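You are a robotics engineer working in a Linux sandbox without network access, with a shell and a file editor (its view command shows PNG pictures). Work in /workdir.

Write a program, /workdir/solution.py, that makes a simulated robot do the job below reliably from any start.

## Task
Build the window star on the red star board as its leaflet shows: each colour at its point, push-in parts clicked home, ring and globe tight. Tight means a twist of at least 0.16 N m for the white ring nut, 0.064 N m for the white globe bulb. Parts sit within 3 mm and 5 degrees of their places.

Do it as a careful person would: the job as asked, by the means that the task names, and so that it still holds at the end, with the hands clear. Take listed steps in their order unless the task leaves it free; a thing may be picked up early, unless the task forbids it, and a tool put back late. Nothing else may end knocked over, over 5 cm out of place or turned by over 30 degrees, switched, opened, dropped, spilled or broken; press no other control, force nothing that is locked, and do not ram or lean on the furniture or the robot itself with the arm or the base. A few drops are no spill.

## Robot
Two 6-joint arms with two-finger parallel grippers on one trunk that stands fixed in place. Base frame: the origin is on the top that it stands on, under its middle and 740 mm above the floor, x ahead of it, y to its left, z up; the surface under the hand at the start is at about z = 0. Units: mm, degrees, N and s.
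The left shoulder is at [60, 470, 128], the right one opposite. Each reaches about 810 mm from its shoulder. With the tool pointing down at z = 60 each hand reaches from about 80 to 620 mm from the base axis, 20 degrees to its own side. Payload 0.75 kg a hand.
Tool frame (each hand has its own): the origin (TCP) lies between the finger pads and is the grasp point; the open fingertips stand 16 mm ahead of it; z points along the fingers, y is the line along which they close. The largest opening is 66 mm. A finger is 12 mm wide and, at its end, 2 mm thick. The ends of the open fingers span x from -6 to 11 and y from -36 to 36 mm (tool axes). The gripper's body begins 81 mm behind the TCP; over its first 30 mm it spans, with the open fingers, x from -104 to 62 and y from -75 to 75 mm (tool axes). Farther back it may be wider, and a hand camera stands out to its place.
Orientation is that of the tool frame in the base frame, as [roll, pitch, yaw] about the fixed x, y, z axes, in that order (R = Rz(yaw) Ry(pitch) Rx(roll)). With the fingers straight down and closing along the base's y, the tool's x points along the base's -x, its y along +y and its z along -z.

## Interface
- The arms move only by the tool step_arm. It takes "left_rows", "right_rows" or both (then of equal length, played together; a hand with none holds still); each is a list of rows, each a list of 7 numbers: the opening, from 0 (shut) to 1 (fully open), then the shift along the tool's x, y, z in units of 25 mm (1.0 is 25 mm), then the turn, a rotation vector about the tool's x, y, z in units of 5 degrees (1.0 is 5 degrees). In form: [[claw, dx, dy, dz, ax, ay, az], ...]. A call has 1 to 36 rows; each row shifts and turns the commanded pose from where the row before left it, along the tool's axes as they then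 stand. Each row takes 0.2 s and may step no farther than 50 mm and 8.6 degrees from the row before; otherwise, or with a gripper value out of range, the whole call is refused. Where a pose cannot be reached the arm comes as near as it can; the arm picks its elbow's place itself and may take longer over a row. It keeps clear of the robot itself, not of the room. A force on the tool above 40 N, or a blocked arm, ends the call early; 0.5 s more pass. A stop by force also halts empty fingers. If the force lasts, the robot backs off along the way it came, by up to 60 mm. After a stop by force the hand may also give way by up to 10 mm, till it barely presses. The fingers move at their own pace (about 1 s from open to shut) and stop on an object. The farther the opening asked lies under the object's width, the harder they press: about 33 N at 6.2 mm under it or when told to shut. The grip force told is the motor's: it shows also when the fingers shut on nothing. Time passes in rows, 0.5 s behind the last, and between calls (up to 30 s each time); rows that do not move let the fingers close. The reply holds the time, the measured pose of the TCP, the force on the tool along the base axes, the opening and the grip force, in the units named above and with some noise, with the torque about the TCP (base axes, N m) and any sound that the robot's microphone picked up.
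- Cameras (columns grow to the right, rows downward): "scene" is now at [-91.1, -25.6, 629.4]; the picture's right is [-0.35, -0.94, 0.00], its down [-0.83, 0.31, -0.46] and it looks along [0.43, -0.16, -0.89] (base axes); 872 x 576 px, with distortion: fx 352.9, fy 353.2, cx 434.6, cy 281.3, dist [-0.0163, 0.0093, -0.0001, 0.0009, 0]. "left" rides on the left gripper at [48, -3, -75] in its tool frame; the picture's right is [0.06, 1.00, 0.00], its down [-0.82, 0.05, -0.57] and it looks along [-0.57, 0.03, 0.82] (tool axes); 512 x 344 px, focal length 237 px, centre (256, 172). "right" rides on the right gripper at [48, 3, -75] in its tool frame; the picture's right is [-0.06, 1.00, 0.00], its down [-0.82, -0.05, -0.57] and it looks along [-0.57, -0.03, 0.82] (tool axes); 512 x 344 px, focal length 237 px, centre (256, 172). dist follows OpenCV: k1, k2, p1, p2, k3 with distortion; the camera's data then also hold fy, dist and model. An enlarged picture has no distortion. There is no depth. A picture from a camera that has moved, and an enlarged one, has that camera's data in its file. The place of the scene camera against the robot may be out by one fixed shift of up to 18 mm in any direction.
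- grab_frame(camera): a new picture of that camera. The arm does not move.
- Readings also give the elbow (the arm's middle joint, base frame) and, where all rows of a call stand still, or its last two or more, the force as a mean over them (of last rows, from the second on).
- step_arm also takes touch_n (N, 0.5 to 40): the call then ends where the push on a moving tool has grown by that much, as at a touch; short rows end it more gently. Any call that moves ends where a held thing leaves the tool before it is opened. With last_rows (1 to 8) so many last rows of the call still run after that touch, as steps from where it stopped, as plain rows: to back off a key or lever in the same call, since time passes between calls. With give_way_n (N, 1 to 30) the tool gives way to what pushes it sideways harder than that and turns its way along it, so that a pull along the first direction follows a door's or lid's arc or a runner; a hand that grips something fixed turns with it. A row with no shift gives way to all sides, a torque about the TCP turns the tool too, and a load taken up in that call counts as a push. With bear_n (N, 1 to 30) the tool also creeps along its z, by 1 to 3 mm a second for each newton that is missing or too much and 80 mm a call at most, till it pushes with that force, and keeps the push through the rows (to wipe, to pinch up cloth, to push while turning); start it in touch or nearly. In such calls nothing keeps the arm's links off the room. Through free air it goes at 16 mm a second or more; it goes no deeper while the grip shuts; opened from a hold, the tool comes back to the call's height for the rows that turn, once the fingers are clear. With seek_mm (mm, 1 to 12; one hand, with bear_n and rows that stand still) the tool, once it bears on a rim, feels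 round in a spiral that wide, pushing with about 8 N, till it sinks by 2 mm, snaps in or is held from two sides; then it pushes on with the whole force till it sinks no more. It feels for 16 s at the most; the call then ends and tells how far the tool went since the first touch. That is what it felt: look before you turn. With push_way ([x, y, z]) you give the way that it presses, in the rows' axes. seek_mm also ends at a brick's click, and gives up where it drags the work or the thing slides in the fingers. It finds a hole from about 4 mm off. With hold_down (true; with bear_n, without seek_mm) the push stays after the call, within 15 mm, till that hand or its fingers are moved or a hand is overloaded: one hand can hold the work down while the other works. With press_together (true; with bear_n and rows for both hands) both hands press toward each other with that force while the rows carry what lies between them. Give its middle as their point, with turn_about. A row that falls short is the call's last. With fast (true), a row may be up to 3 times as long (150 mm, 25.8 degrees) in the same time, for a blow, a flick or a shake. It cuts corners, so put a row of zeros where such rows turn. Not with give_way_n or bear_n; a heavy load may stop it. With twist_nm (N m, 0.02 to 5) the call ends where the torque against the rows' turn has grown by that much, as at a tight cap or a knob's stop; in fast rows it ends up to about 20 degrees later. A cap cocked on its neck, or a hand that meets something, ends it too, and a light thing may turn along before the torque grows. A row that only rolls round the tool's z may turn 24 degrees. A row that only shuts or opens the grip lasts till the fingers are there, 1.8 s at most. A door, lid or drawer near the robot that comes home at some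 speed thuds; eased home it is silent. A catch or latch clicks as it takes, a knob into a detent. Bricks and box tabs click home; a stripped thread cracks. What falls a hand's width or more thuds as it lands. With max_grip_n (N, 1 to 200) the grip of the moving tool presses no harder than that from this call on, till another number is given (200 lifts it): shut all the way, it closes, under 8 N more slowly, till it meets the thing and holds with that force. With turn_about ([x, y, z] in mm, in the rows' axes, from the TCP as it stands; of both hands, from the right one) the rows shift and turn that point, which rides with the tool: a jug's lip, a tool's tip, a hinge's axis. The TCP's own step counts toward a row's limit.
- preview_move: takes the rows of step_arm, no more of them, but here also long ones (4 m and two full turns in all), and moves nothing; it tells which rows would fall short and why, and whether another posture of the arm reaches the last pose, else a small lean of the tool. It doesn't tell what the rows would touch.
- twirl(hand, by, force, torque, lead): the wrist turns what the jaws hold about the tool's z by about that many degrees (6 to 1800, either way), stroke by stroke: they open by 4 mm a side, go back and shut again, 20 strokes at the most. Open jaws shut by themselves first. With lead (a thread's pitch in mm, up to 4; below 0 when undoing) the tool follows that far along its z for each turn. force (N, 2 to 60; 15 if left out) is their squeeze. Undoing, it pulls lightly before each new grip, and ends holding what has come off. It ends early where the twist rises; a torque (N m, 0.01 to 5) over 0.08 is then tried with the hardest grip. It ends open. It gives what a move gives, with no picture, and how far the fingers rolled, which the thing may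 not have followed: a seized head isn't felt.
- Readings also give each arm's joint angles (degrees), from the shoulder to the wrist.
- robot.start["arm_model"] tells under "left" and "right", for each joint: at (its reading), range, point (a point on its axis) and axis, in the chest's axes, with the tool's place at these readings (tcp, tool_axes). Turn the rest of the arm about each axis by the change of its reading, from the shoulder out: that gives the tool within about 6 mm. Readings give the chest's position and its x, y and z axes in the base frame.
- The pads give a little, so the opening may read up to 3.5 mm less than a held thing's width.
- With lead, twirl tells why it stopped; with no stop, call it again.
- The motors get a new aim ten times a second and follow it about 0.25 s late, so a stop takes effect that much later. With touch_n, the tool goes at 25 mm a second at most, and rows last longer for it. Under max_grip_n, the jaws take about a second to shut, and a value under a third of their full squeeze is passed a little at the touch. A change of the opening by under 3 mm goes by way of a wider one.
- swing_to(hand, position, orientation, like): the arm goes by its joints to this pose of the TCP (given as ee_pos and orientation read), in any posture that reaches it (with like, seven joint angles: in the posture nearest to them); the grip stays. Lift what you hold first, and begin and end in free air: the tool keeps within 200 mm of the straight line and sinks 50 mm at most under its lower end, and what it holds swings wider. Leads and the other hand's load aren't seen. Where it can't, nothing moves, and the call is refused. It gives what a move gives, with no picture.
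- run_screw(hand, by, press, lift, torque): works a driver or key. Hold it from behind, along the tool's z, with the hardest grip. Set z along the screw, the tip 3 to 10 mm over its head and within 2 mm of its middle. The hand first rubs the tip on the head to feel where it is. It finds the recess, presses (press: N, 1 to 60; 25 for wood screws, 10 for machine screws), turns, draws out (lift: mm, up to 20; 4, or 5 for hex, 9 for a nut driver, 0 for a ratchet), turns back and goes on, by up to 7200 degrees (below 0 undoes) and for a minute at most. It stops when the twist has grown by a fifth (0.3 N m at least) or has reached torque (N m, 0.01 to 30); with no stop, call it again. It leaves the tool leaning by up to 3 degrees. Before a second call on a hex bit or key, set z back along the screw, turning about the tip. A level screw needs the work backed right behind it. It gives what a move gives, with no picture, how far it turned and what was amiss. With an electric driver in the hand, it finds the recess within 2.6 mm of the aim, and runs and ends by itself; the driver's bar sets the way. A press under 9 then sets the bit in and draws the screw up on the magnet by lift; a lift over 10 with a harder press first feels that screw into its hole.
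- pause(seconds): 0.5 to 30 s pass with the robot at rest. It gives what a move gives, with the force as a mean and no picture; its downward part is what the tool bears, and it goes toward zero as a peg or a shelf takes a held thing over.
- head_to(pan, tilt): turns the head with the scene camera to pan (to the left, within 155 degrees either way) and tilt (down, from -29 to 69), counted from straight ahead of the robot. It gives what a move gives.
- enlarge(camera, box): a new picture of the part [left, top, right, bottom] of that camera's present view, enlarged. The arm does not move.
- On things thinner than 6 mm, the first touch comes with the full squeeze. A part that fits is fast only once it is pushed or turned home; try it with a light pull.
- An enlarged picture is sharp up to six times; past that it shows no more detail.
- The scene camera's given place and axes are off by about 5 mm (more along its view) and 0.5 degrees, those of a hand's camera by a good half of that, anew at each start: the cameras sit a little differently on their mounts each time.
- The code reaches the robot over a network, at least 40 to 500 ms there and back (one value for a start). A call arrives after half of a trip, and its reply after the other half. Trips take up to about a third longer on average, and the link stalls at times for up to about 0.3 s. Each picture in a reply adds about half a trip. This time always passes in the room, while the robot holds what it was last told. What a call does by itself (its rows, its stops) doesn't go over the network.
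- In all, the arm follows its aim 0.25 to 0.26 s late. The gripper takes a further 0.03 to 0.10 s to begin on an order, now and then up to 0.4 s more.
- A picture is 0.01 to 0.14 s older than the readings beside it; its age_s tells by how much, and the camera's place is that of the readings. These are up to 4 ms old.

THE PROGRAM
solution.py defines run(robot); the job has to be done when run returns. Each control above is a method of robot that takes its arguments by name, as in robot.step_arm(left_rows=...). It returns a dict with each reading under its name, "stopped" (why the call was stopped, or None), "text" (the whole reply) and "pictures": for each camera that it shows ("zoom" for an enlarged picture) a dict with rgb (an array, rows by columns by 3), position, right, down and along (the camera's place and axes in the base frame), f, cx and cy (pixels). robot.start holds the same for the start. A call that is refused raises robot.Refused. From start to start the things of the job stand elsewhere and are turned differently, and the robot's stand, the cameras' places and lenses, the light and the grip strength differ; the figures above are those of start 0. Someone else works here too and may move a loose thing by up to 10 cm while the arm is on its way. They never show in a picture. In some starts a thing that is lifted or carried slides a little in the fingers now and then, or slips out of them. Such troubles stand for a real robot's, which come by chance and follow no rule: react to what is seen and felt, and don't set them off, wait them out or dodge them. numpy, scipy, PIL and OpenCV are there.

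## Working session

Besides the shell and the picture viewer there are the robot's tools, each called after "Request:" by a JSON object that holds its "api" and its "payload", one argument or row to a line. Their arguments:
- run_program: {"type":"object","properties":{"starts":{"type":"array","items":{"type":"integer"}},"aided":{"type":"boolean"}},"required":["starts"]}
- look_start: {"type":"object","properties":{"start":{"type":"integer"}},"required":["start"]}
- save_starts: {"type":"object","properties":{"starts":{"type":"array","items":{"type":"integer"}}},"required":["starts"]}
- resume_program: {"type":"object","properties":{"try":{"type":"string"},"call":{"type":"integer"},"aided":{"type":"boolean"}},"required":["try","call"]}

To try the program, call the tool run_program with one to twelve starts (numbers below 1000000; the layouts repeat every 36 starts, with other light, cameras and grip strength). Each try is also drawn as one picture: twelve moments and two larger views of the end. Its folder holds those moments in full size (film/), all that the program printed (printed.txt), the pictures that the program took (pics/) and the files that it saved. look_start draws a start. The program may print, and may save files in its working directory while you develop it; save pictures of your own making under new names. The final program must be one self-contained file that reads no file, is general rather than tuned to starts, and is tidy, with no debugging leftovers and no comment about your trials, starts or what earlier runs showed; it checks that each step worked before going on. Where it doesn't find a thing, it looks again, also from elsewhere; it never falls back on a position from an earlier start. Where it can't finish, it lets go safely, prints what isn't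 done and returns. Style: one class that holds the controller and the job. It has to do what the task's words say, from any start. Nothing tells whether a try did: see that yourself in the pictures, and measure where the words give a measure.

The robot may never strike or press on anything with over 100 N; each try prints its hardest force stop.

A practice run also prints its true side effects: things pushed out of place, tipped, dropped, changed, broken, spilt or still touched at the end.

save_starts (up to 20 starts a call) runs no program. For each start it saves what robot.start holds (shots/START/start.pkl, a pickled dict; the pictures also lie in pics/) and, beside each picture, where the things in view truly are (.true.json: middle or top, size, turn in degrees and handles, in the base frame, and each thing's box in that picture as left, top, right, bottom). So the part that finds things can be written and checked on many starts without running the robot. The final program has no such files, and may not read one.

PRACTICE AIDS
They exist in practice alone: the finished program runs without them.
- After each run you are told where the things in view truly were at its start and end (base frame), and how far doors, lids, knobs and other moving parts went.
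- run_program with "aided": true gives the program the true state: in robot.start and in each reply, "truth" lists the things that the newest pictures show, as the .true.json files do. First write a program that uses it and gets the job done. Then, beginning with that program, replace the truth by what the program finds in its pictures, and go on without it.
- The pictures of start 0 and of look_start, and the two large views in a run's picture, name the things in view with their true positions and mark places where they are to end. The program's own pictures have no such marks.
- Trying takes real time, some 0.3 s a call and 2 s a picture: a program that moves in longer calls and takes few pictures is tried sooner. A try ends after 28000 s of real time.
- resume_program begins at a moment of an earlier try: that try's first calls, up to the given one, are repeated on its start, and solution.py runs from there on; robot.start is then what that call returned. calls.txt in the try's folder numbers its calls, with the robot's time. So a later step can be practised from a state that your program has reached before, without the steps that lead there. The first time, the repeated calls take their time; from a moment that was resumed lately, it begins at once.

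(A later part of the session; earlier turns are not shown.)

```bash
cd /workdir && cat src/f_plan.py && cat exp/devtail.py
```

```text
# ---------------------------------------------------------------- keeping clear

# Boxes (x, y, z ranges) round the gripper's half with y > 0: rail, camera stalk, motor, housing, wrist.
BODY = np.array([((-28, 21), (0, 75), (-97, -68)), ((20, 63), (0, 13), (-98, -73)), ((-47, 12), (0, 22), (-135, -85)),
                 ((-127, -45), (0, 25), (-140, -96)), ((-42, 42), (0, 42), (-225, -130))], float)
# The bench in the board's frame: bulb rack, globe stand, fuse rest, basket; where the leaflets and the wall begin.
BLOCKS = np.array([((109, 131), (-411, -155), (0, 23.5)), ((22, 52), (-411, -375), (0, 23.5)),
                   ((-104, -90), (164, 171), (0, 21)), ((-104, -90), (191, 198), (0, 21)), ((-150, 200), (445, 800), (0, 150))])
LEAFLET_FOOT, LEAFLET_END, LEAFLET_LEAN, WALL = 172.0, -480.0, 30.0, -562.0


def balls_of(kind, pose):
    balls = SHAPES[kind]["balls"]
    return np.c_[carry(pose, balls[:, :3]), balls[:, 3]]


def finger_boxes(opening):
    depths = (0, 3, 7, 12, 18, 26, 38, 86)
    return np.array([((max(-1.2 - 0.37 * far, -31), 8.6 + 0.24 * far),
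                      (opening / 2 + 0.1 * near, opening / 2 + min(2 + 0.44 * far, 28)), (16 - far, 16 - near))
                     for near, far in zip(depths, depths[1:])])


def box_gaps(boxes, points):
    """The distance from each point to the nearest box; below zero inside one."""
    beyond = np.maximum(boxes[:, None, :, 0] - points, points - boxes[:, None, :, 1])
    return (np.linalg.norm(np.maximum(beyond, 0), axis=2) + np.minimum(beyond.max(axis=2), 0)).min(axis=0)


def box_points(boxes):
    """The corners of these boxes and of their mirror images."""
    corners = np.concatenate([boxes[:, (0, 1, 2), ends] for ends in itertools.product((0, 1), repeat=3)])
    return np.r_[corners, corners * [1, -1, 1]]


def beyond_star(points):
    """How far points in the board's frame lie outside its outline."""
    angle = np.radians(np.abs(wrapped(np.degrees(np.arctan2(points[..., 1], points[..., 0])), 72)))
    radius = np.hypot(points[..., 0], points[..., 1])
    return np.maximum(0.438 * (radius * np.cos(angle) - 125) + 0.899 * radius * np.sin(angle), radius - 125)


def beyond_mat(points):
    low, high = np.min(MAT, axis=0), np.max(MAT, axis=0)
    return np.maximum(low - points[..., :2], points[..., :2] - high).max(axis=-1)


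def floor_gaps(room, points):
    """The distance of points from the table, the mat and the deck (the board, later the gold star)."""
    points = carry(inverse(room["board"]), points)
    height = points[:, 2]
    return np.min([height, np.maximum(beyond_mat(points), height - MAT_TOP),
                   np.maximum(beyond_star(points), height - room["deck"])], axis=0)


def furniture_gaps(room, points):
    """The distance of points from the blocks, the leaflets, the wall and the robot's posts."""
    local = carry(inverse(room["board"]), points)
    facing = turn(Y * LEAFLET_LEAN) @ -X
    gaps = [box_gaps(BLOCKS, local), local[:, 1] - WALL,
            np.maximum((local - X * LEAFLET_FOOT) @ facing, LEAFLET_END - local[:, 1])]
    for x, y, radius, height in room["posts"]:
        gaps.append(np.maximum(np.hypot(points[:, 0] - x, points[:, 1] - y) - radius, points[:, 2] - height))
    return np.min(gaps, axis=0)


def clearance(room, tool, boxes):
    """The room that these boxes of the gripper have: to the floor, and to everything else."""
    points = carry(tool, box_points(boxes))
    balls = carry(inverse(tool), room["balls"][:, :3])
    balls[:, 1] = np.abs(balls[:, 1])
    near = ((balls > boxes[:, :, 0].min(axis=0) - 30) & (balls < boxes[:, :, 1].max(axis=0) + 30)).all(axis=1)
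    to_balls = (box_gaps(boxes, balls[near]) - room["balls"][near, 3]).min(initial=25)
    return floor_gaps(room, points).min(), min(furniture_gaps(room, points).min(), to_balls)


def load_clearance(room, balls):
    """The room that a carried thing has."""
    points, others = balls[:, :3], room["balls"]
    others = others[((others[:, :3] > points.min(axis=0) - 35) & (others[:, :3] < points.max(axis=0) + 35)).all(axis=1)]
    gaps = (np.linalg.norm(points[:, None] - others[:, :3], axis=2) - others[:, 3]).min(axis=1, initial=30)
    return (np.min([gaps, floor_gaps(room, points), furniture_gaps(room, points)], axis=0) - balls[:, 3]).min()


def strain(arm, joints):
    """How awkward a posture is; infinite where the arm cannot hold it."""
    if joints is None:
        return math.inf
    spare = np.minimum(joints - arm["range"][:, 0], arm["range"][:, 1] - joints).min()
    bend = joints[2] - arm["crook"]
    if spare < 5 or bend < 20 or joints[4] < 14:
        return math.inf
    return (2 * ramp(spare, 15, 5) + 6 * ramp(bend, 60, 20) ** 2 + 3 * ramp(joints[4], 40, 14) ** 2
            + abs(joints[3]) / 60 + abs(joints[5]) / 200)


def grip_pose(height, spin, tilt, pinch):
    """The tool's pose in a part's frame: pinching its axis at a height, leaning from it by tilt."""
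    return pose_of(Z * height, turn(Z * spin) @ turn(Y * -tilt) @ DOWN) @ pose_of(-pinch)


def hover_over(tool, share=1.0):
    return shifted(tool, share * (25 * Z - 20 * tool[:3, 2]))


def pose_cost(room, arm, tools, opening):
    """How awkward and how tight a row of tool poses is; infinite if one of them will not do."""
    cost = max(strain(arm, joints_for(arm, tool)) for tool in (*tools[:2], tools[-1]))
    body, fingers = math.inf, math.inf
    for tool in tools:
        if math.isinf(cost) or body < 7 or fingers < 1:
            return math.inf
        body = min(body, *clearance(room, tool, BODY))
        floor, aside = clearance(room, tool, finger_boxes(opening))
        fingers = min(fingers, aside if floor > -0.5 else floor)
    if body < 7 or fingers < 1:
        return math.inf
    return cost + 8 * ramp(body, 22, 7) ** 2 + 10 * ramp(fingers, 9, 1) ** 2


def raised(arm, joints, height):
    """A posture with the tool lifted to a height, and drawn in as far as that takes."""
    tool = tool_at(arm, joints)
    inward = unit((arm["shoulder"] - tool[:3, 3]) * [1, 1, 0])
    for distance in range(0, 200, 15):
        lifted = joints_for(arm, shifted(tool, Z * max(height - tool[2, 3], 0) + inward * distance))
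        if strain(arm, lifted) < math.inf and lifted[2] > min(joints[2], 50) - 1:
            return lifted
    return joints


def route(room, arm, start, goal, opening, load):
    """The postures by which the arm gets clear from one to another; load holds balls in the tool's frame."""
    def gap(joints):
        tool = tool_at(arm, joints)
        gaps = [*clearance(room, tool, BODY), *clearance(room, tool, finger_boxes(opening))]
        if load is not None:
            gaps.append(load_clearance(room, np.c_[carry(tool, load[:, :3]), load[:, 3]]))
        return min(gaps)

    def shortfall(stops):
        worst = 0.0
        for first, second in zip(stops, stops[1:]):
            count = math.ceil((np.abs(second - first) * [1, 1, 1, 0.5, 0.5, 0.3]).max() / 2.5) + 1
            for joints in np.linspace(first, second, count + 1)[1:]:
                wanted = min(22, *(own - 1 + 1.5 * np.abs(joints - end).max() for end, own in ends))
                worst = max(worst, wanted - gap(joints))
        return worst

    ends, best = [(start, gap(start)), (goal, gap(goal))], None
    for height, tucked in ((0, False), (115, False), (170, False), (230, False), (170, True), (0, True)):
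        stops = [start, raised(arm, start, height), raised(arm, goal, height), goal]
        if tucked:
            stops[2:2] = [np.array([max(end[0], 12), -15, 100, 0, 95, end[5]]) for end in (start, goal)]
        lacking = shortfall(stops)
        if best is None or lacking < best[0] - 1:
            best = lacking, stops[1:]
        if lacking <= 0:
            break
    return best[1]


def grip_choices(grips, poses):
    """The tool poses, none too slanted, that hold a part in these poses, as (cost, spin, tool, pose)."""
    choices = []
    for spin, grip in grips:
        for pose in poses:
            tool = pose @ grip
            if tool[2, 2] < -0.45 and abs(tool[2, 1]) < 0.3:
                choices.append(((angle_between(tool[:3, 2], -Z) / 25) ** 2 + 10 * abs(tool[2, 1]), spin, tool, pose))
    return choices


@functools.cache
def grips_at(kind, tilt):
    hold = HOLDS[kind]
    return [(spin, grip_pose(hold["height"], spin, tilt, hold["pinch"])) for spin in range(0, 360, 12)]


def best_choice(room, arm, choices, opening, lift):
    """The cheapest of these grips that the arm can take, hover over and lift by `lift`."""
    best = (math.inf, None, None)
    strained = [(cost + strain(arm, joints_for(arm, tool)), cost, tool, pose) for cost, _, tool, pose in choices]
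    for bound, cost, tool, pose in sorted(strained, key=lambda choice: choice[0]):
        if bound >= best[0] - 0.1:
            break
        cost += pose_cost(room, arm, [tool, hover_over(tool), hover_over(tool, 0.5), shifted(tool, Z * lift)], opening)
        cost += 3 * sum(np.abs(step_between(tool, failed)).max() < 14 for failed in room["failed"])
        if cost < best[0]:
            best = cost, tool, pose
    return best


def plan_transfer(room, arm, kind, pose, goals, lift):
    """The best way to take a part to one of its goal poses without a change of grip."""
    hold, options = HOLDS[kind], []
    for tilt in hold["tilts"]:
        takes = grip_choices(grips_at(kind, tilt), [pose])
        sets = grip_choices(grips_at(kind, tilt), goals) if takes else []
        blind = 4 * (abs(tilt - CAMERA_TILT) < hold["blind"])
        for spin in range(0, 72, 12) if kind == "star" else [None]:
            pair = [[choice for choice in choices if spin in (None, choice[1] % 72)] for choices in (takes, sets)]
            if all(pair):
                options.append((blind + sum(min(choice[0] for choice in choices) for choices in pair), blind, *pair))
    best = {"cost": math.inf}
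    for bound, blind, takes, sets in sorted(options, key=lambda option: option[0]):
        if bound >= best["cost"]:
            break
        take_cost, take, _ = best_choice(room, arm, takes, hold["opening"], 40)
        if take_cost + blind < best["cost"]:
            set_cost, put, goal = best_choice(room, arm, sets, hold["opening"], lift)
            if blind + take_cost + set_cost < best["cost"]:
                best = {"cost": blind + take_cost + set_cost, "grip": inverse(pose) @ take, "put": put, "goal": goal}
    return best


def cost_of(plan):
    return plan["cost"]


def plan_put(room, arm, goals, lift):
    """The best way to set the held part on one of its goal poses, as (cost, tool, pose)."""
    kind = arm["part"]["kind"]
    grips = [(spin, pose_of(0 * X, turn(Z * spin)) @ inverse(arm["held"])) for spin in range(0, 360, 72 if kind == "star" else 12)]
    return best_choice(room, arm, grip_choices(grips, goals), HOLDS[kind]["opening"], lift)


def plan_look(room, arm, point, distance):
    """A pose of the tool whose camera looks steeply down on a point; None if there is none."""
    choices = []
    for yaw, tilt in itertools.product(range(0, 360, 30), (-30, -15, 0, 20)):
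        rotation = turn(Z * yaw) @ turn(Y * -tilt) @ DOWN
        camera = pose_of(0 * X, rotation) @ arm["mount"]
        tool = pose_of(point - distance * camera[:3, 2] - camera[:3, 3], rotation)
        line = point - np.arange(35, distance, 10)[:, None] * camera[:3, 2]
        hidden = load_clearance(room, np.c_[line, np.full(len(line), 10)]) < 0
        choices.append(((angle_between(camera[:3, 2], -Z) / 35) ** 2 + 4 * hidden, yaw, tool, None))
    return best_choice(room, arm, choices, FULL_OPENING, 0)[1]


def stopovers(room, kind):
    """Where and how a part can be put down for a new grip, as (pose when let go, pose at rest)."""
    def crowding(spot):
        gap = np.linalg.norm(room["balls"][:, :2] - spot[:2], axis=1).min() - SHAPES[kind]["radius"]
        return -min(gap, 55)

    def lying(spot, yaw, tilt):
        rotation = turn(Z * yaw) @ turn(Y * tilt)
        return pose_of(spot - Z * (SHAPES[kind]["hull"] @ rotation[2]).min(), rotation)

    return [(lying(spot, yaw, let_go), lying(spot, yaw, at_rest))
            for spot in sorted(carry(room["board"], SPOTS), key=crowding)[:1 if kind == "star" else 2]
            for let_go, at_rest in SETTLES[kind].items() for yaw in (range(0, 360, 45) if let_go else [0])]


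def seated(kind, pose, seats):
    """The pose in a seat that takes the least turning from this one."""
    seat = max(seats, key=lambda seat: seat[:3, 2] @ pose[:3, 2])
    rotation = lean(pose[:3, 2], seat[:3, 2]) @ pose[:3, :3]
    if kind == "star":
        rotation = turn(Z * wrapped(bearing(seat[:3, 0]) - bearing(rotation[:, 0]), 72)) @ rotation
    return pose_of(seat[:3, 3], rotation)




import pickle, time, re, os
np.set_printoptions(precision=2, suppress=True, linewidth=200)
class D:
    f=None; seen=[]; n=0; clock=0; log=[]; truth={}; t0=time.time(); b=None
    @staticmethod
    def note(*a):
        if D.f is None: D.f=open('log.txt','a',buffering=1)
        print(f'[{D.n} {D.clock:.0f}s]',*[round(float(x),2) if isinstance(x,(float,np.floating)) else x for x in a],file=D.f)
    @staticmethod
    def call(b,name,k,r):
        D.n+=1; D.clock=r.get('clock',D.clock); D.b=b
        for t in r.get('truth') or []: D.truth[(t['name'],t.get('id'))]=t
        D.last_truth=r.get('truth') or getattr(D,'last_truth',[])
        extra={k:v for k,v in r.items() if not k.startswith(('left','right','chest','head')) and k not in('text','clock','truth','pictures') and v is not None}
        if 'clock' in r and (extra or name in('twirl',) or 'bear_n' in k): D.note('  >',name,extra,r['text'].split('clock')[0].strip()[:400])
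        with open('calls.pkl','ab') as f:
            pickle.dump((name,k,{a:v for a,v in r.items() if a!='pictures'},{h:(m['errors'],m['slack'],m['lead']) for h,m in b.arms.items()}),f)
    @staticmethod
    def state(b,tag=''):
        d={k:v for k,v in b.__dict__.items() if k not in('robot',)}; d['_steps']=STEPS
        pickle.dump(d,open(f'state{D.n}.pkl','wb')); D.note('STATE',tag)
    @staticmethod
    def kindof(name):
        w=name.split(); return {'globe':'globe','push-in':w[0]}.get(w[1],w[-1])
    @staticmethod
    def true(kind,pose):
        off=D.b.board@pose_of([-373.3,84.7,0]); c=[(carry(off,t['centre']),t) for t in getattr(D,'last_truth',[]) if D.kindof(t['name'])==kind]
        c=[x for x in c if np.linalg.norm(x[0]-pose[:3,3])<45]
        return min(c,key=lambda x:np.linalg.norm(x[0]-pose[:3,3])) if c else None
    @staticmethod
    def err(kind,pose):
        t=D.true(kind,pose); return '' if t is None else f"err {(pose[:3,3]-t[0]).round(1)} tilt {angle_between(Z,pose[:3,2]):.0f}/{t[1]['tilt']}"
    @staticmethod
    def near(kind,pose):
        t=D.true(kind,pose); return '' if t is None else f"T {[int(x) for x in t[1]['centre']]} {t[1]['tilt']} {t[1]['yaw']:.0f}"
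    @staticmethod
    def dump(tag,view,**k):
        v=dict(view,maps={},rgb=cv2.imencode('.jpg',np.clip(view['rgb'],0,255).astype(np.uint8),[1,97])[1],cover=None if view['cover'] is None else cv2.imencode('.png',view['cover'])[1])
        pickle.dump(dict(view=v,board=D.b.board,**k),open(f'v{D.n:04d}_{tag}.pkl','wb'))
    @staticmethod
    def restore(b,path):
        b.__dict__.update(pickle.load(open(path,'rb'))); old=b.__dict__.pop('_steps',[]); [p.update(place=STEPS[[q is p['place'] for q in old].index(True)]) for p in b.parts if 'place' in p]; D.b=b; D.last_truth=b.robot.start.get('truth') or b.reading.get('truth') or []; D.n=int(re.findall(r'state(\d+)',path)[0])
    @staticmethod
    def parts(b):
        D.note('SURVEY',len(b.parts),'; '.join(f"{p['kind']} {p['pose'][:3,3].round().astype(int)} m{p['merit']:.2f} t{angle_between(Z,p['pose'][:3,2]):.0f}{'+'*len(p['others'])}" for p in b.parts if not p['placed']))
        D.state(b,'survey')
```

```bash
cd /workdir && cat src/g_control.py
```

```text
# ---------------------------------------------------------------- the job


class Trouble(Exception):
    """A step did not work out."""


class StarBuilder:
    """The controller and the job."""

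    def __init__(self, robot):
        self.robot = robot
        self.reading = robot.start
        self.arms = {hand: new_arm(robot.start, hand) for hand in SIDE}
        self.balance = {camera: np.ones(3) for camera in ("scene", *SIDE)}
        self.overview = None
        self.scene_fix = np.eye(4)
        self.board = None
        self.parts = []
        self.failed = []
        self.last_seen = None
        self.sounds = ""

    # ------------------------------------------------------------ moving

    def call(self, control, **arguments):
        try:
            reply = getattr(self.robot, control)(**arguments)
        except self.robot.Refused as refusal:
            raise Trouble(str(refusal)) from refusal
        self.sounds += str(reply.get("heard") or "")
        if "clock" in reply:
            self.reading = reply
            for hand, arm in self.arms.items():
                arm["read"] = read_pose(reply, hand)
        D.call(self, control, arguments, reply)  #dev
        return reply

    def joints(self, hand):
        return backward(self.arms[hand], self.arms[hand]["read"])

    def tool(self, hand):
        return tool_at(self.arms[hand], self.joints(hand))

    def width(self, hand):
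        return self.reading[f"{hand}_gripper_width"]

    def load(self, hand):
        """What the shoulder joint bears beyond the arm's weight, as an upward force on the tool."""
        arm, force = self.arms[hand], np.array(self.reading[f"{hand}_wrist_force"])
        wrist = carry(arm["read"], -Z * arm["hand"]) - arm["shoulder"]
        return force[2] - force[:2] @ wrist[:2] * wrist[2] / (wrist[:2] @ wrist[:2])

    def follow(self, hand, path, pace, free=True, rest=0, **options):
        """Drives the joints through a list of readings at up to `pace` mm a row.

        Each joint is aimed ahead by its friction. `free` says that the move ends in free air,
        where the slack of the joints can be measured anew.
        """
        arm, last = self.arms[hand], self.joints(hand)
        aims = [arm["aim"]]
        for joints in path:
            arm["lead"] = np.clip(arm["lead"] + (joints - last) / 0.1, -1, 1)
            start, end, last = aims[-1], forward(arm, joints + arm["slack"] + arm["lead"] * FRICTION), joints
            step = step_between(start, end)
            count = math.ceil(max(np.linalg.norm(step[:3]) / pace, np.linalg.norm(step[3:]) / 8.4, 1))
            aims += [moved(start, step * (k + 1) / count) for k in range(count)]
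        aims += aims[-1:] * rest
        for first in range(0, len(aims) - 1, 36):
            part = aims[first:first + 37]
            steps = [inverse(start) @ end for start, end in zip(part, part[1:])]
            rows = [np.r_[arm["opening"] / FULL_OPENING, step[:3, 3] / 25, turn_of(step) / 5].tolist() for step in steps]
            stopped = self.call("step_arm", **{f"{hand}_rows": rows}, **options)["stopped"]
            if stopped:
                self.forget_aim(hand)
                raise Trouble(stopped)
        arm["aim"] = aims[-1]
        if free:
            self.learn_slack(hand, last)

    def learn_slack(self, hand, wanted):
        arm = self.arms[hand]
        arm["slack"] = np.clip(arm["slack"] + wanted - self.joints(hand), USUAL_SLACK - 2, USUAL_SLACK + 2)
        self.forget_aim(hand)

    def forget_aim(self, hand):
        """Reckons the aim anew from where the arm rests."""
        arm = self.arms[hand]
        arm["aim"] = forward(arm, self.joints(hand) + arm["slack"] + arm["lead"] * FRICTION)

    def move(self, hand, goal, pace=20, **options):
        """Moves the tool along a straight line."""
        start = self.tool(hand)
        step = step_between(start, goal)
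        count = math.ceil(max(np.linalg.norm(step[:3]) / (0.8 * pace), np.linalg.norm(step[3:]) / 7, 1))
        path = [joints_for(self.arms[hand], moved(start, step * (k + 1) / count)) for k in range(count)]
        if any(joints is None for joints in path):
            raise Trouble("out of reach")
        self.follow(hand, path, pace, **options)

    def swing(self, hand, stops):
        """Moves the joints evenly from posture to posture."""
        arm, path = self.arms[hand], [self.joints(hand)]
        for stop in stops:
            poses = [forward(arm, joints) for joints in np.linspace(path[-1], stop, 9)]
            steps = np.array([step_between(first, second) for first, second in zip(poses, poses[1:])])
            rows = max(np.linalg.norm(steps[:, :3], axis=1).max() / 4.5, np.linalg.norm(steps[:, 3:], axis=1).max())
            path += list(np.linspace(path[-1], stop, math.ceil(rows - 0.01) + 1)[1:])
        self.follow(hand, path[1:], 48, rest=1)

    def roll(self, hand, degrees, pace, rest=0, **options):
        """Turns the last joint alone; tells whether a twist stopped it."""
        arm, count = self.arms[hand], max(math.ceil(abs(degrees) / pace), 1)
        rows = [[arm["opening"] / FULL_OPENING, 0, 0, 0, 0, 0, angle / 5] for angle in [degrees / count] * count + [0] * rest]
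        stopped = self.call("step_arm", **{f"{hand}_rows": rows}, **options)["stopped"]
        arm["aim"] = arm["read"] if stopped else arm["aim"] @ pose_of(0 * X, turn(Z * degrees))
        return bool(stopped)

    def room(self, without=None):
        """All that the hands have to keep clear of."""
        balls = [balls_of(part["kind"], part["pose"]) for part in self.parts if part is not without]
        posts = [(0, 0, 55, 700)]
        for arm in self.arms.values():
            x, y, _ = arm["shoulder"] + arm["errors"][9:12]
            posts += [(x, y, 106, 10), (x, y, 68, 80), (x, y, 50, 150)]
        edge = [carry(self.board, [LEAFLET_FOOT, LEAFLET_END, 0] + turn(Y * LEAFLET_LEAN) @ Z * up) for up in range(0, 310, 15)]
        studs = [carry(self.board, pin + Z * 30) for pin in (*PINS, 0 * X)]
        balls += [(*point, 7) for point in edge + studs] + [(*carry(self.board, (-40, y, 30)), 3) for y in (14, -14)]
        covered = any(part["kind"] == "star" and part["placed"] for part in self.parts)
        return {"board": self.board, "deck": STAR_TOP if covered else BOARD_TOP, "posts": posts, "balls": np.vstack(balls),
                "failed": self.failed}

    def travel(self, hand, goal):
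        """Takes the tool, and what it holds, to a pose by a clear way."""
        arm, joints = self.arms[hand], joints_for(self.arms[hand], goal)
        if joints is None:
            raise Trouble("out of reach")
        part = arm["part"]
        load = None if part is None else balls_of(part["kind"], arm["held"])
        self.swing(hand, route(self.room(part), arm, self.joints(hand), joints, max(self.width(hand), arm["opening"]), load))

    def grip(self, hand, opening, squeeze=200):
        self.arms[hand]["opening"] = float(np.clip(opening, 0, FULL_OPENING))
        rows = [[self.arms[hand]["opening"] / FULL_OPENING, 0, 0, 0, 0, 0, 0]]
        self.call("step_arm", **{f"{hand}_rows": rows}, max_grip_n=squeeze)

    def lower(self, hand, goal, point, tolerance, rounds=3):
        """Brings the tool down in short steps, steering a point that rides with it onto its place.

        The joints stick when they change direction, so they are kept going one way.
        """
        def miss():
            return carry(goal, point) - carry(self.tool(hand), point)

        for attempt in range(rounds):
            if attempt or miss()[2] > -12:
                self.move(hand, shifted(goal, Z * 18))
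            self.move(hand, shifted(goal, Z * 7), 8, rest=1)
            self.arms[hand]["drags"].append(self.load(hand))
            for height in (5, 3.4, 2, 0.8, -0.2):
                self.move(hand, shifted(self.tool(hand), miss() + Z * height), rest=1)
                D.note('  lower', miss())  #dev
                if height <= 2 and np.linalg.norm(miss()[:2]) < tolerance + 0.2 * attempt:
                    return

    # ------------------------------------------------------------ looking

    def zoom(self, camera, view, centre, radius):
        """An enlarged picture of a ball round a point."""
        size = np.array(view["rgb"].shape[1::-1])
        pixels = project(view, centre + radius * np.r_[view["pose"][:3, :2].T, -view["pose"][:3, :2].T])
        half = size / 2 * np.clip((np.ptp(pixels, axis=0) / size).max(), 1 / 6, 1)
        middle = np.clip(project(view, centre), half, size - half)
        box = [round(value) for value in (*(middle - half), *(middle + half))]
        return self.call("enlarge", camera=camera, box=box)["pictures"]["zoom"]

    def turn_head(self, pan, tilt):
        self.call("head_to", pan=pan, tilt=tilt)
        self.overview = self.call("grab_frame", camera="scene")["pictures"]["scene"]

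    def scene_view(self, centre, radius):
        wide = make_view(self.overview, self.scene_fix @ picture_pose(self.overview))
        picture = self.zoom("scene", wide, centre, radius)
        return make_view(picture, self.scene_fix @ picture_pose(picture), self.balance["scene"])

    def hand_view(self, hand, centre=None, radius=None):
        """A picture from a hand's camera, enlarged round a point if one is given."""
        arm = self.arms[hand]
        if centre is None:
            picture = self.call("grab_frame", camera=hand)["pictures"][hand]
        else:
            wide = make_view(arm["picture"], self.tool(hand) @ true_mount(arm))
            picture = self.zoom(hand, wide, centre, radius)
        arm["read"] = shifted(picture_pose(picture), -arm["camera_shift"]) @ inverse(arm["mount"])
        view = make_view(picture, self.tool(hand) @ true_mount(arm), self.balance[hand])
        view["cover"] = finger_cover(view, self.tool(hand), self.width(hand))
        return view

    def rebalance(self, camera, view):
        gains = white_balance(view["rgb"])
        if gains is not None:
            self.balance[camera] = self.balance[camera] * gains
            view.update(rgb=view["rgb"] * gains.astype(np.float32), maps={})

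    def find_board(self):
        """Finds the board, and levels the scene camera by it."""
        self.turn_head(-15, 52)
        view = make_view(self.overview, picture_pose(self.overview))
        self.rebalance("scene", view)
        patches = blobs(cv2.morphologyEx(colour_map(view, "board"), cv2.MORPH_CLOSE, np.ones((3, 3))) > 0.5, 300)
        for patch in patches[:3]:
            centre = on_level(view, patch, BOARD_TOP).mean(axis=0)
            close = self.scene_view(centre, 170)
            self.rebalance("scene", close)
            found = max((fit([close], BOARD, pose_of(centre - Z * BOARD_TOP, turn(Z * yaw)), [20, 20, 20, 1, 1, 15],
                             [8, 6, 4, 2, 1, 1]) for yaw in (0, -20, 20)), key=lambda found: found["count"])
            if found["share"] < 0.5:
                continue
            views = [close] + [self.scene_view(carry(found["pose"], Y * side), 190) for side in (300, -300)]
            found = fit(views, BOARD_AND_MAT, found["pose"], [20, 20, 20, 1, 1, 3], [4, 2, 1, 1, 0.6, 0.6])
            self.board = pose_of(found["pose"][:3, 3] * [1, 1, 0], turn(Z * bearing(found["pose"][:3, 0])))
            self.scene_fix, self.last_seen = self.board @ inverse(found["pose"]), self.board[:3, 3]
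            D.note('board', found["pose"][:3, 3], turn_of(found["pose"]), found["share"])  #dev
            return
        raise Trouble("the star board is not in sight")

    def sight_board(self, hand, view, doubt=1.0):
        """Where this hand's camera sees the board; None if it does not."""
        arm = self.arms[hand]
        spreads = [spread for spread in (8, 5, 3, 2) if spread <= 2 * doubt] + [1, 0.6, 0.6]
        found = fit([view], BOARD, self.board, doubt * np.array([3, 3, 3, 0.7, 0.7, 0.7]), spreads)
        D.note('sight', step_between(self.board, found["pose"]), found["share"], found["count"])  #dev
        if found["share"] < 0.5 or found["count"] < 30:
            return None
        seen = inverse(view["pose"]) @ found["pose"]
        arm["sightings"].append({"joints": self.joints(hand), "seen": seen,
                                 "weight": weight_of(found, [0.4, 0.4, 0.4, 0.15, 0.15, 0.15])})
        for _ in range(2):
            calibrate(arm, self.board)
        view["pose"] = self.tool(hand) @ true_mount(arm)
        return view["pose"] @ seen

    def sight_fingers(self, hand, view):
        """Measures where the camera sits on the hand."""
        arm = self.arms[hand]
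        inside = dict(view, pose=true_mount(arm), cover=0 * view["cover"])
        found = fit([inside], finger_drawing(self.width(hand)), np.eye(4), [3, 3, 3, 0.3, 0.3, 0.3], [3, 2, 1, 0.5, 0.4])
        D.note('fingers', step_between(np.eye(4), found["pose"]), found["share"])  #dev
        if found["share"] > 0.6:
            arm["sightings"].append({"joints": None, "seen": inverse(inside["pose"]) @ found["pose"],
                                     "weight": weight_of(found, [0.2, 0.2, 0.2, 0.2, 0.2, 0.2])})
            calibrate(arm, self.board)
            view["pose"] = self.tool(hand) @ true_mount(arm)
            view["cover"] = finger_cover(view, self.tool(hand), self.width(hand))

    def calibrate_arm(self, hand):
        """Looks at the board from several sides."""
        arm = self.arms[hand]
        outward = bearing(self.board[:3, 3] - arm["shoulder"])
        beyond = max(np.linalg.norm((self.board[:3, 3] - arm["shoulder"])[:2]) - 500, 0)
        for back, height, tilt, roll in ((0, 150, 0, 0), (20, 125, 5, -70), (-30, 110, 0, 70), (130, 125, 20, 0)):
            position = self.board[:3, 3] - heading(outward) * (back + 0.35 * beyond) + Z * height
            rotation = turn(Z * outward) @ turn(Y * -(tilt + 0.14 * beyond)) @ DOWN @ turn(Z * roll)
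            self.travel(hand, pose_of(position, rotation))
            view = self.hand_view(hand)
            self.rebalance(hand, view)
            self.sight_fingers(hand, view)
            self.sight_board(hand, view, 6 if len(arm["sightings"]) < 4 else 2)

    def park(self, hand):
        """Takes an arm out of the head camera's sight and out of the other arm's way."""
        arm = self.arms[hand]
        goal = pose_of(arm["shoulder"] + [190, 0, 200], DOWN)
        if self.board is None:
            self.swing(hand, [joints_for(arm, goal)])
        elif np.abs(step_between(self.tool(hand), goal)).max() > 25:
            self.travel(hand, goal)

    def use(self, hand):
        self.park("left" if hand == "right" else "right")
        if not self.arms[hand]["sightings"]:
            self.calibrate_arm(hand)

    def loose(self, kind):
        return [part for part in self.parts if part["kind"] == kind and not part["placed"]]

    def doubts(self, part):
        """How often a grip has failed at this part's place."""
        return sum(np.linalg.norm(carry(tool, PINCH) - part["pose"][:3, 3]) < 18 for tool in self.failed)

    def survey(self):
        """Looks the bench over with the head camera until all loose parts are accounted for."""
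        for hand in self.arms:
            self.park(hand)
        self.parts = [part for part in self.parts if part["placed"]]
        wanted = Counter(place["kind"] for place in STEPS) - Counter(part["kind"] for part in self.parts)
        room, found, shift = self.room(), [], 25 * heading(140 * len(self.failed)) * bool(self.failed)
        for tile, radius in [((10, 290, 20), 240), *((tile, 140) for tile in TILES), ((0, 0, 20), 300)]:
            sure = [part for part in found if part["merit"] > 0.88]
            kinds = [kind for kind in wanted - Counter(part["kind"] for part in sure) if (kind == "star") == (radius > 200)]
            if kinds:
                view = self.scene_view(carry(self.board, tile) + shift, radius)
                D.dump('tile', view)  #dev
                seen = find_parts(room, view, kinds, self.parts + sure)
                for part in seen:
                    part["merit"] -= 0.1 * max(self.doubts(part) - 1, 0)
                found = distinct(found + seen)
        for part in found:
            wanted[part["kind"]] -= 1
            if wanted[part["kind"]] >= 0 or part["merit"] > 0.88:
                self.parts.append(part)
        D.parts(self)  #dev

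    def look_round(self, kind, point, distance, radius):
        """Looks for a part round a point with the nearer hand's camera; returns it, or None."""
        hand = "right" if point[1] < 60 else "left"
        tool = plan_look(self.room(), self.arms[hand], point, distance)
        if tool is None:
            return None
        self.use(hand)
        self.arms[hand]["opening"] = FULL_OPENING
        self.travel(hand, tool)
        view = self.hand_view(hand, point, radius)
        seen = find_parts(self.room(), view, [kind], [part for part in self.parts if part["placed"] or part["kind"] != kind])
        D.note('round', kind, point, [(round(p["merit"], 2), p["pose"][:3, 3], D.err(kind, p["pose"])) for p in seen]); D.dump('round_' + kind, view, pose=seen[0]["pose"] if seen else pose_of(point))  #dev
        return max(seen, key=lambda part: part["merit"] - np.linalg.norm(part["pose"][:3, 3] - point) / 200, default=None)

    def search(self, kind, last_seen):
        """Looks for a part with the head camera, then with the hands' cameras."""
        self.survey()
        if any(part["merit"] > 0.65 and self.doubts(part) < 3 for part in self.loose(kind)):
            return
        points = [carry(self.board, (x, y, 20)) for x in (100, -50, -200) for y in range(-480, 400, 165)]
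        for point in [last_seen, *sorted(points, key=lambda point: np.linalg.norm(point - last_seen))]:
            part = self.look_round(kind, point * [1, 1, 0] + Z * 25, 270, 125)
            if part and part["merit"] > 0.7:
                self.parts = [other for other in self.parts if other["placed"] or not overlap(part, other)] + [part]
                if self.doubts(part) < 3 or part["merit"] > 0.88:
                    return
```

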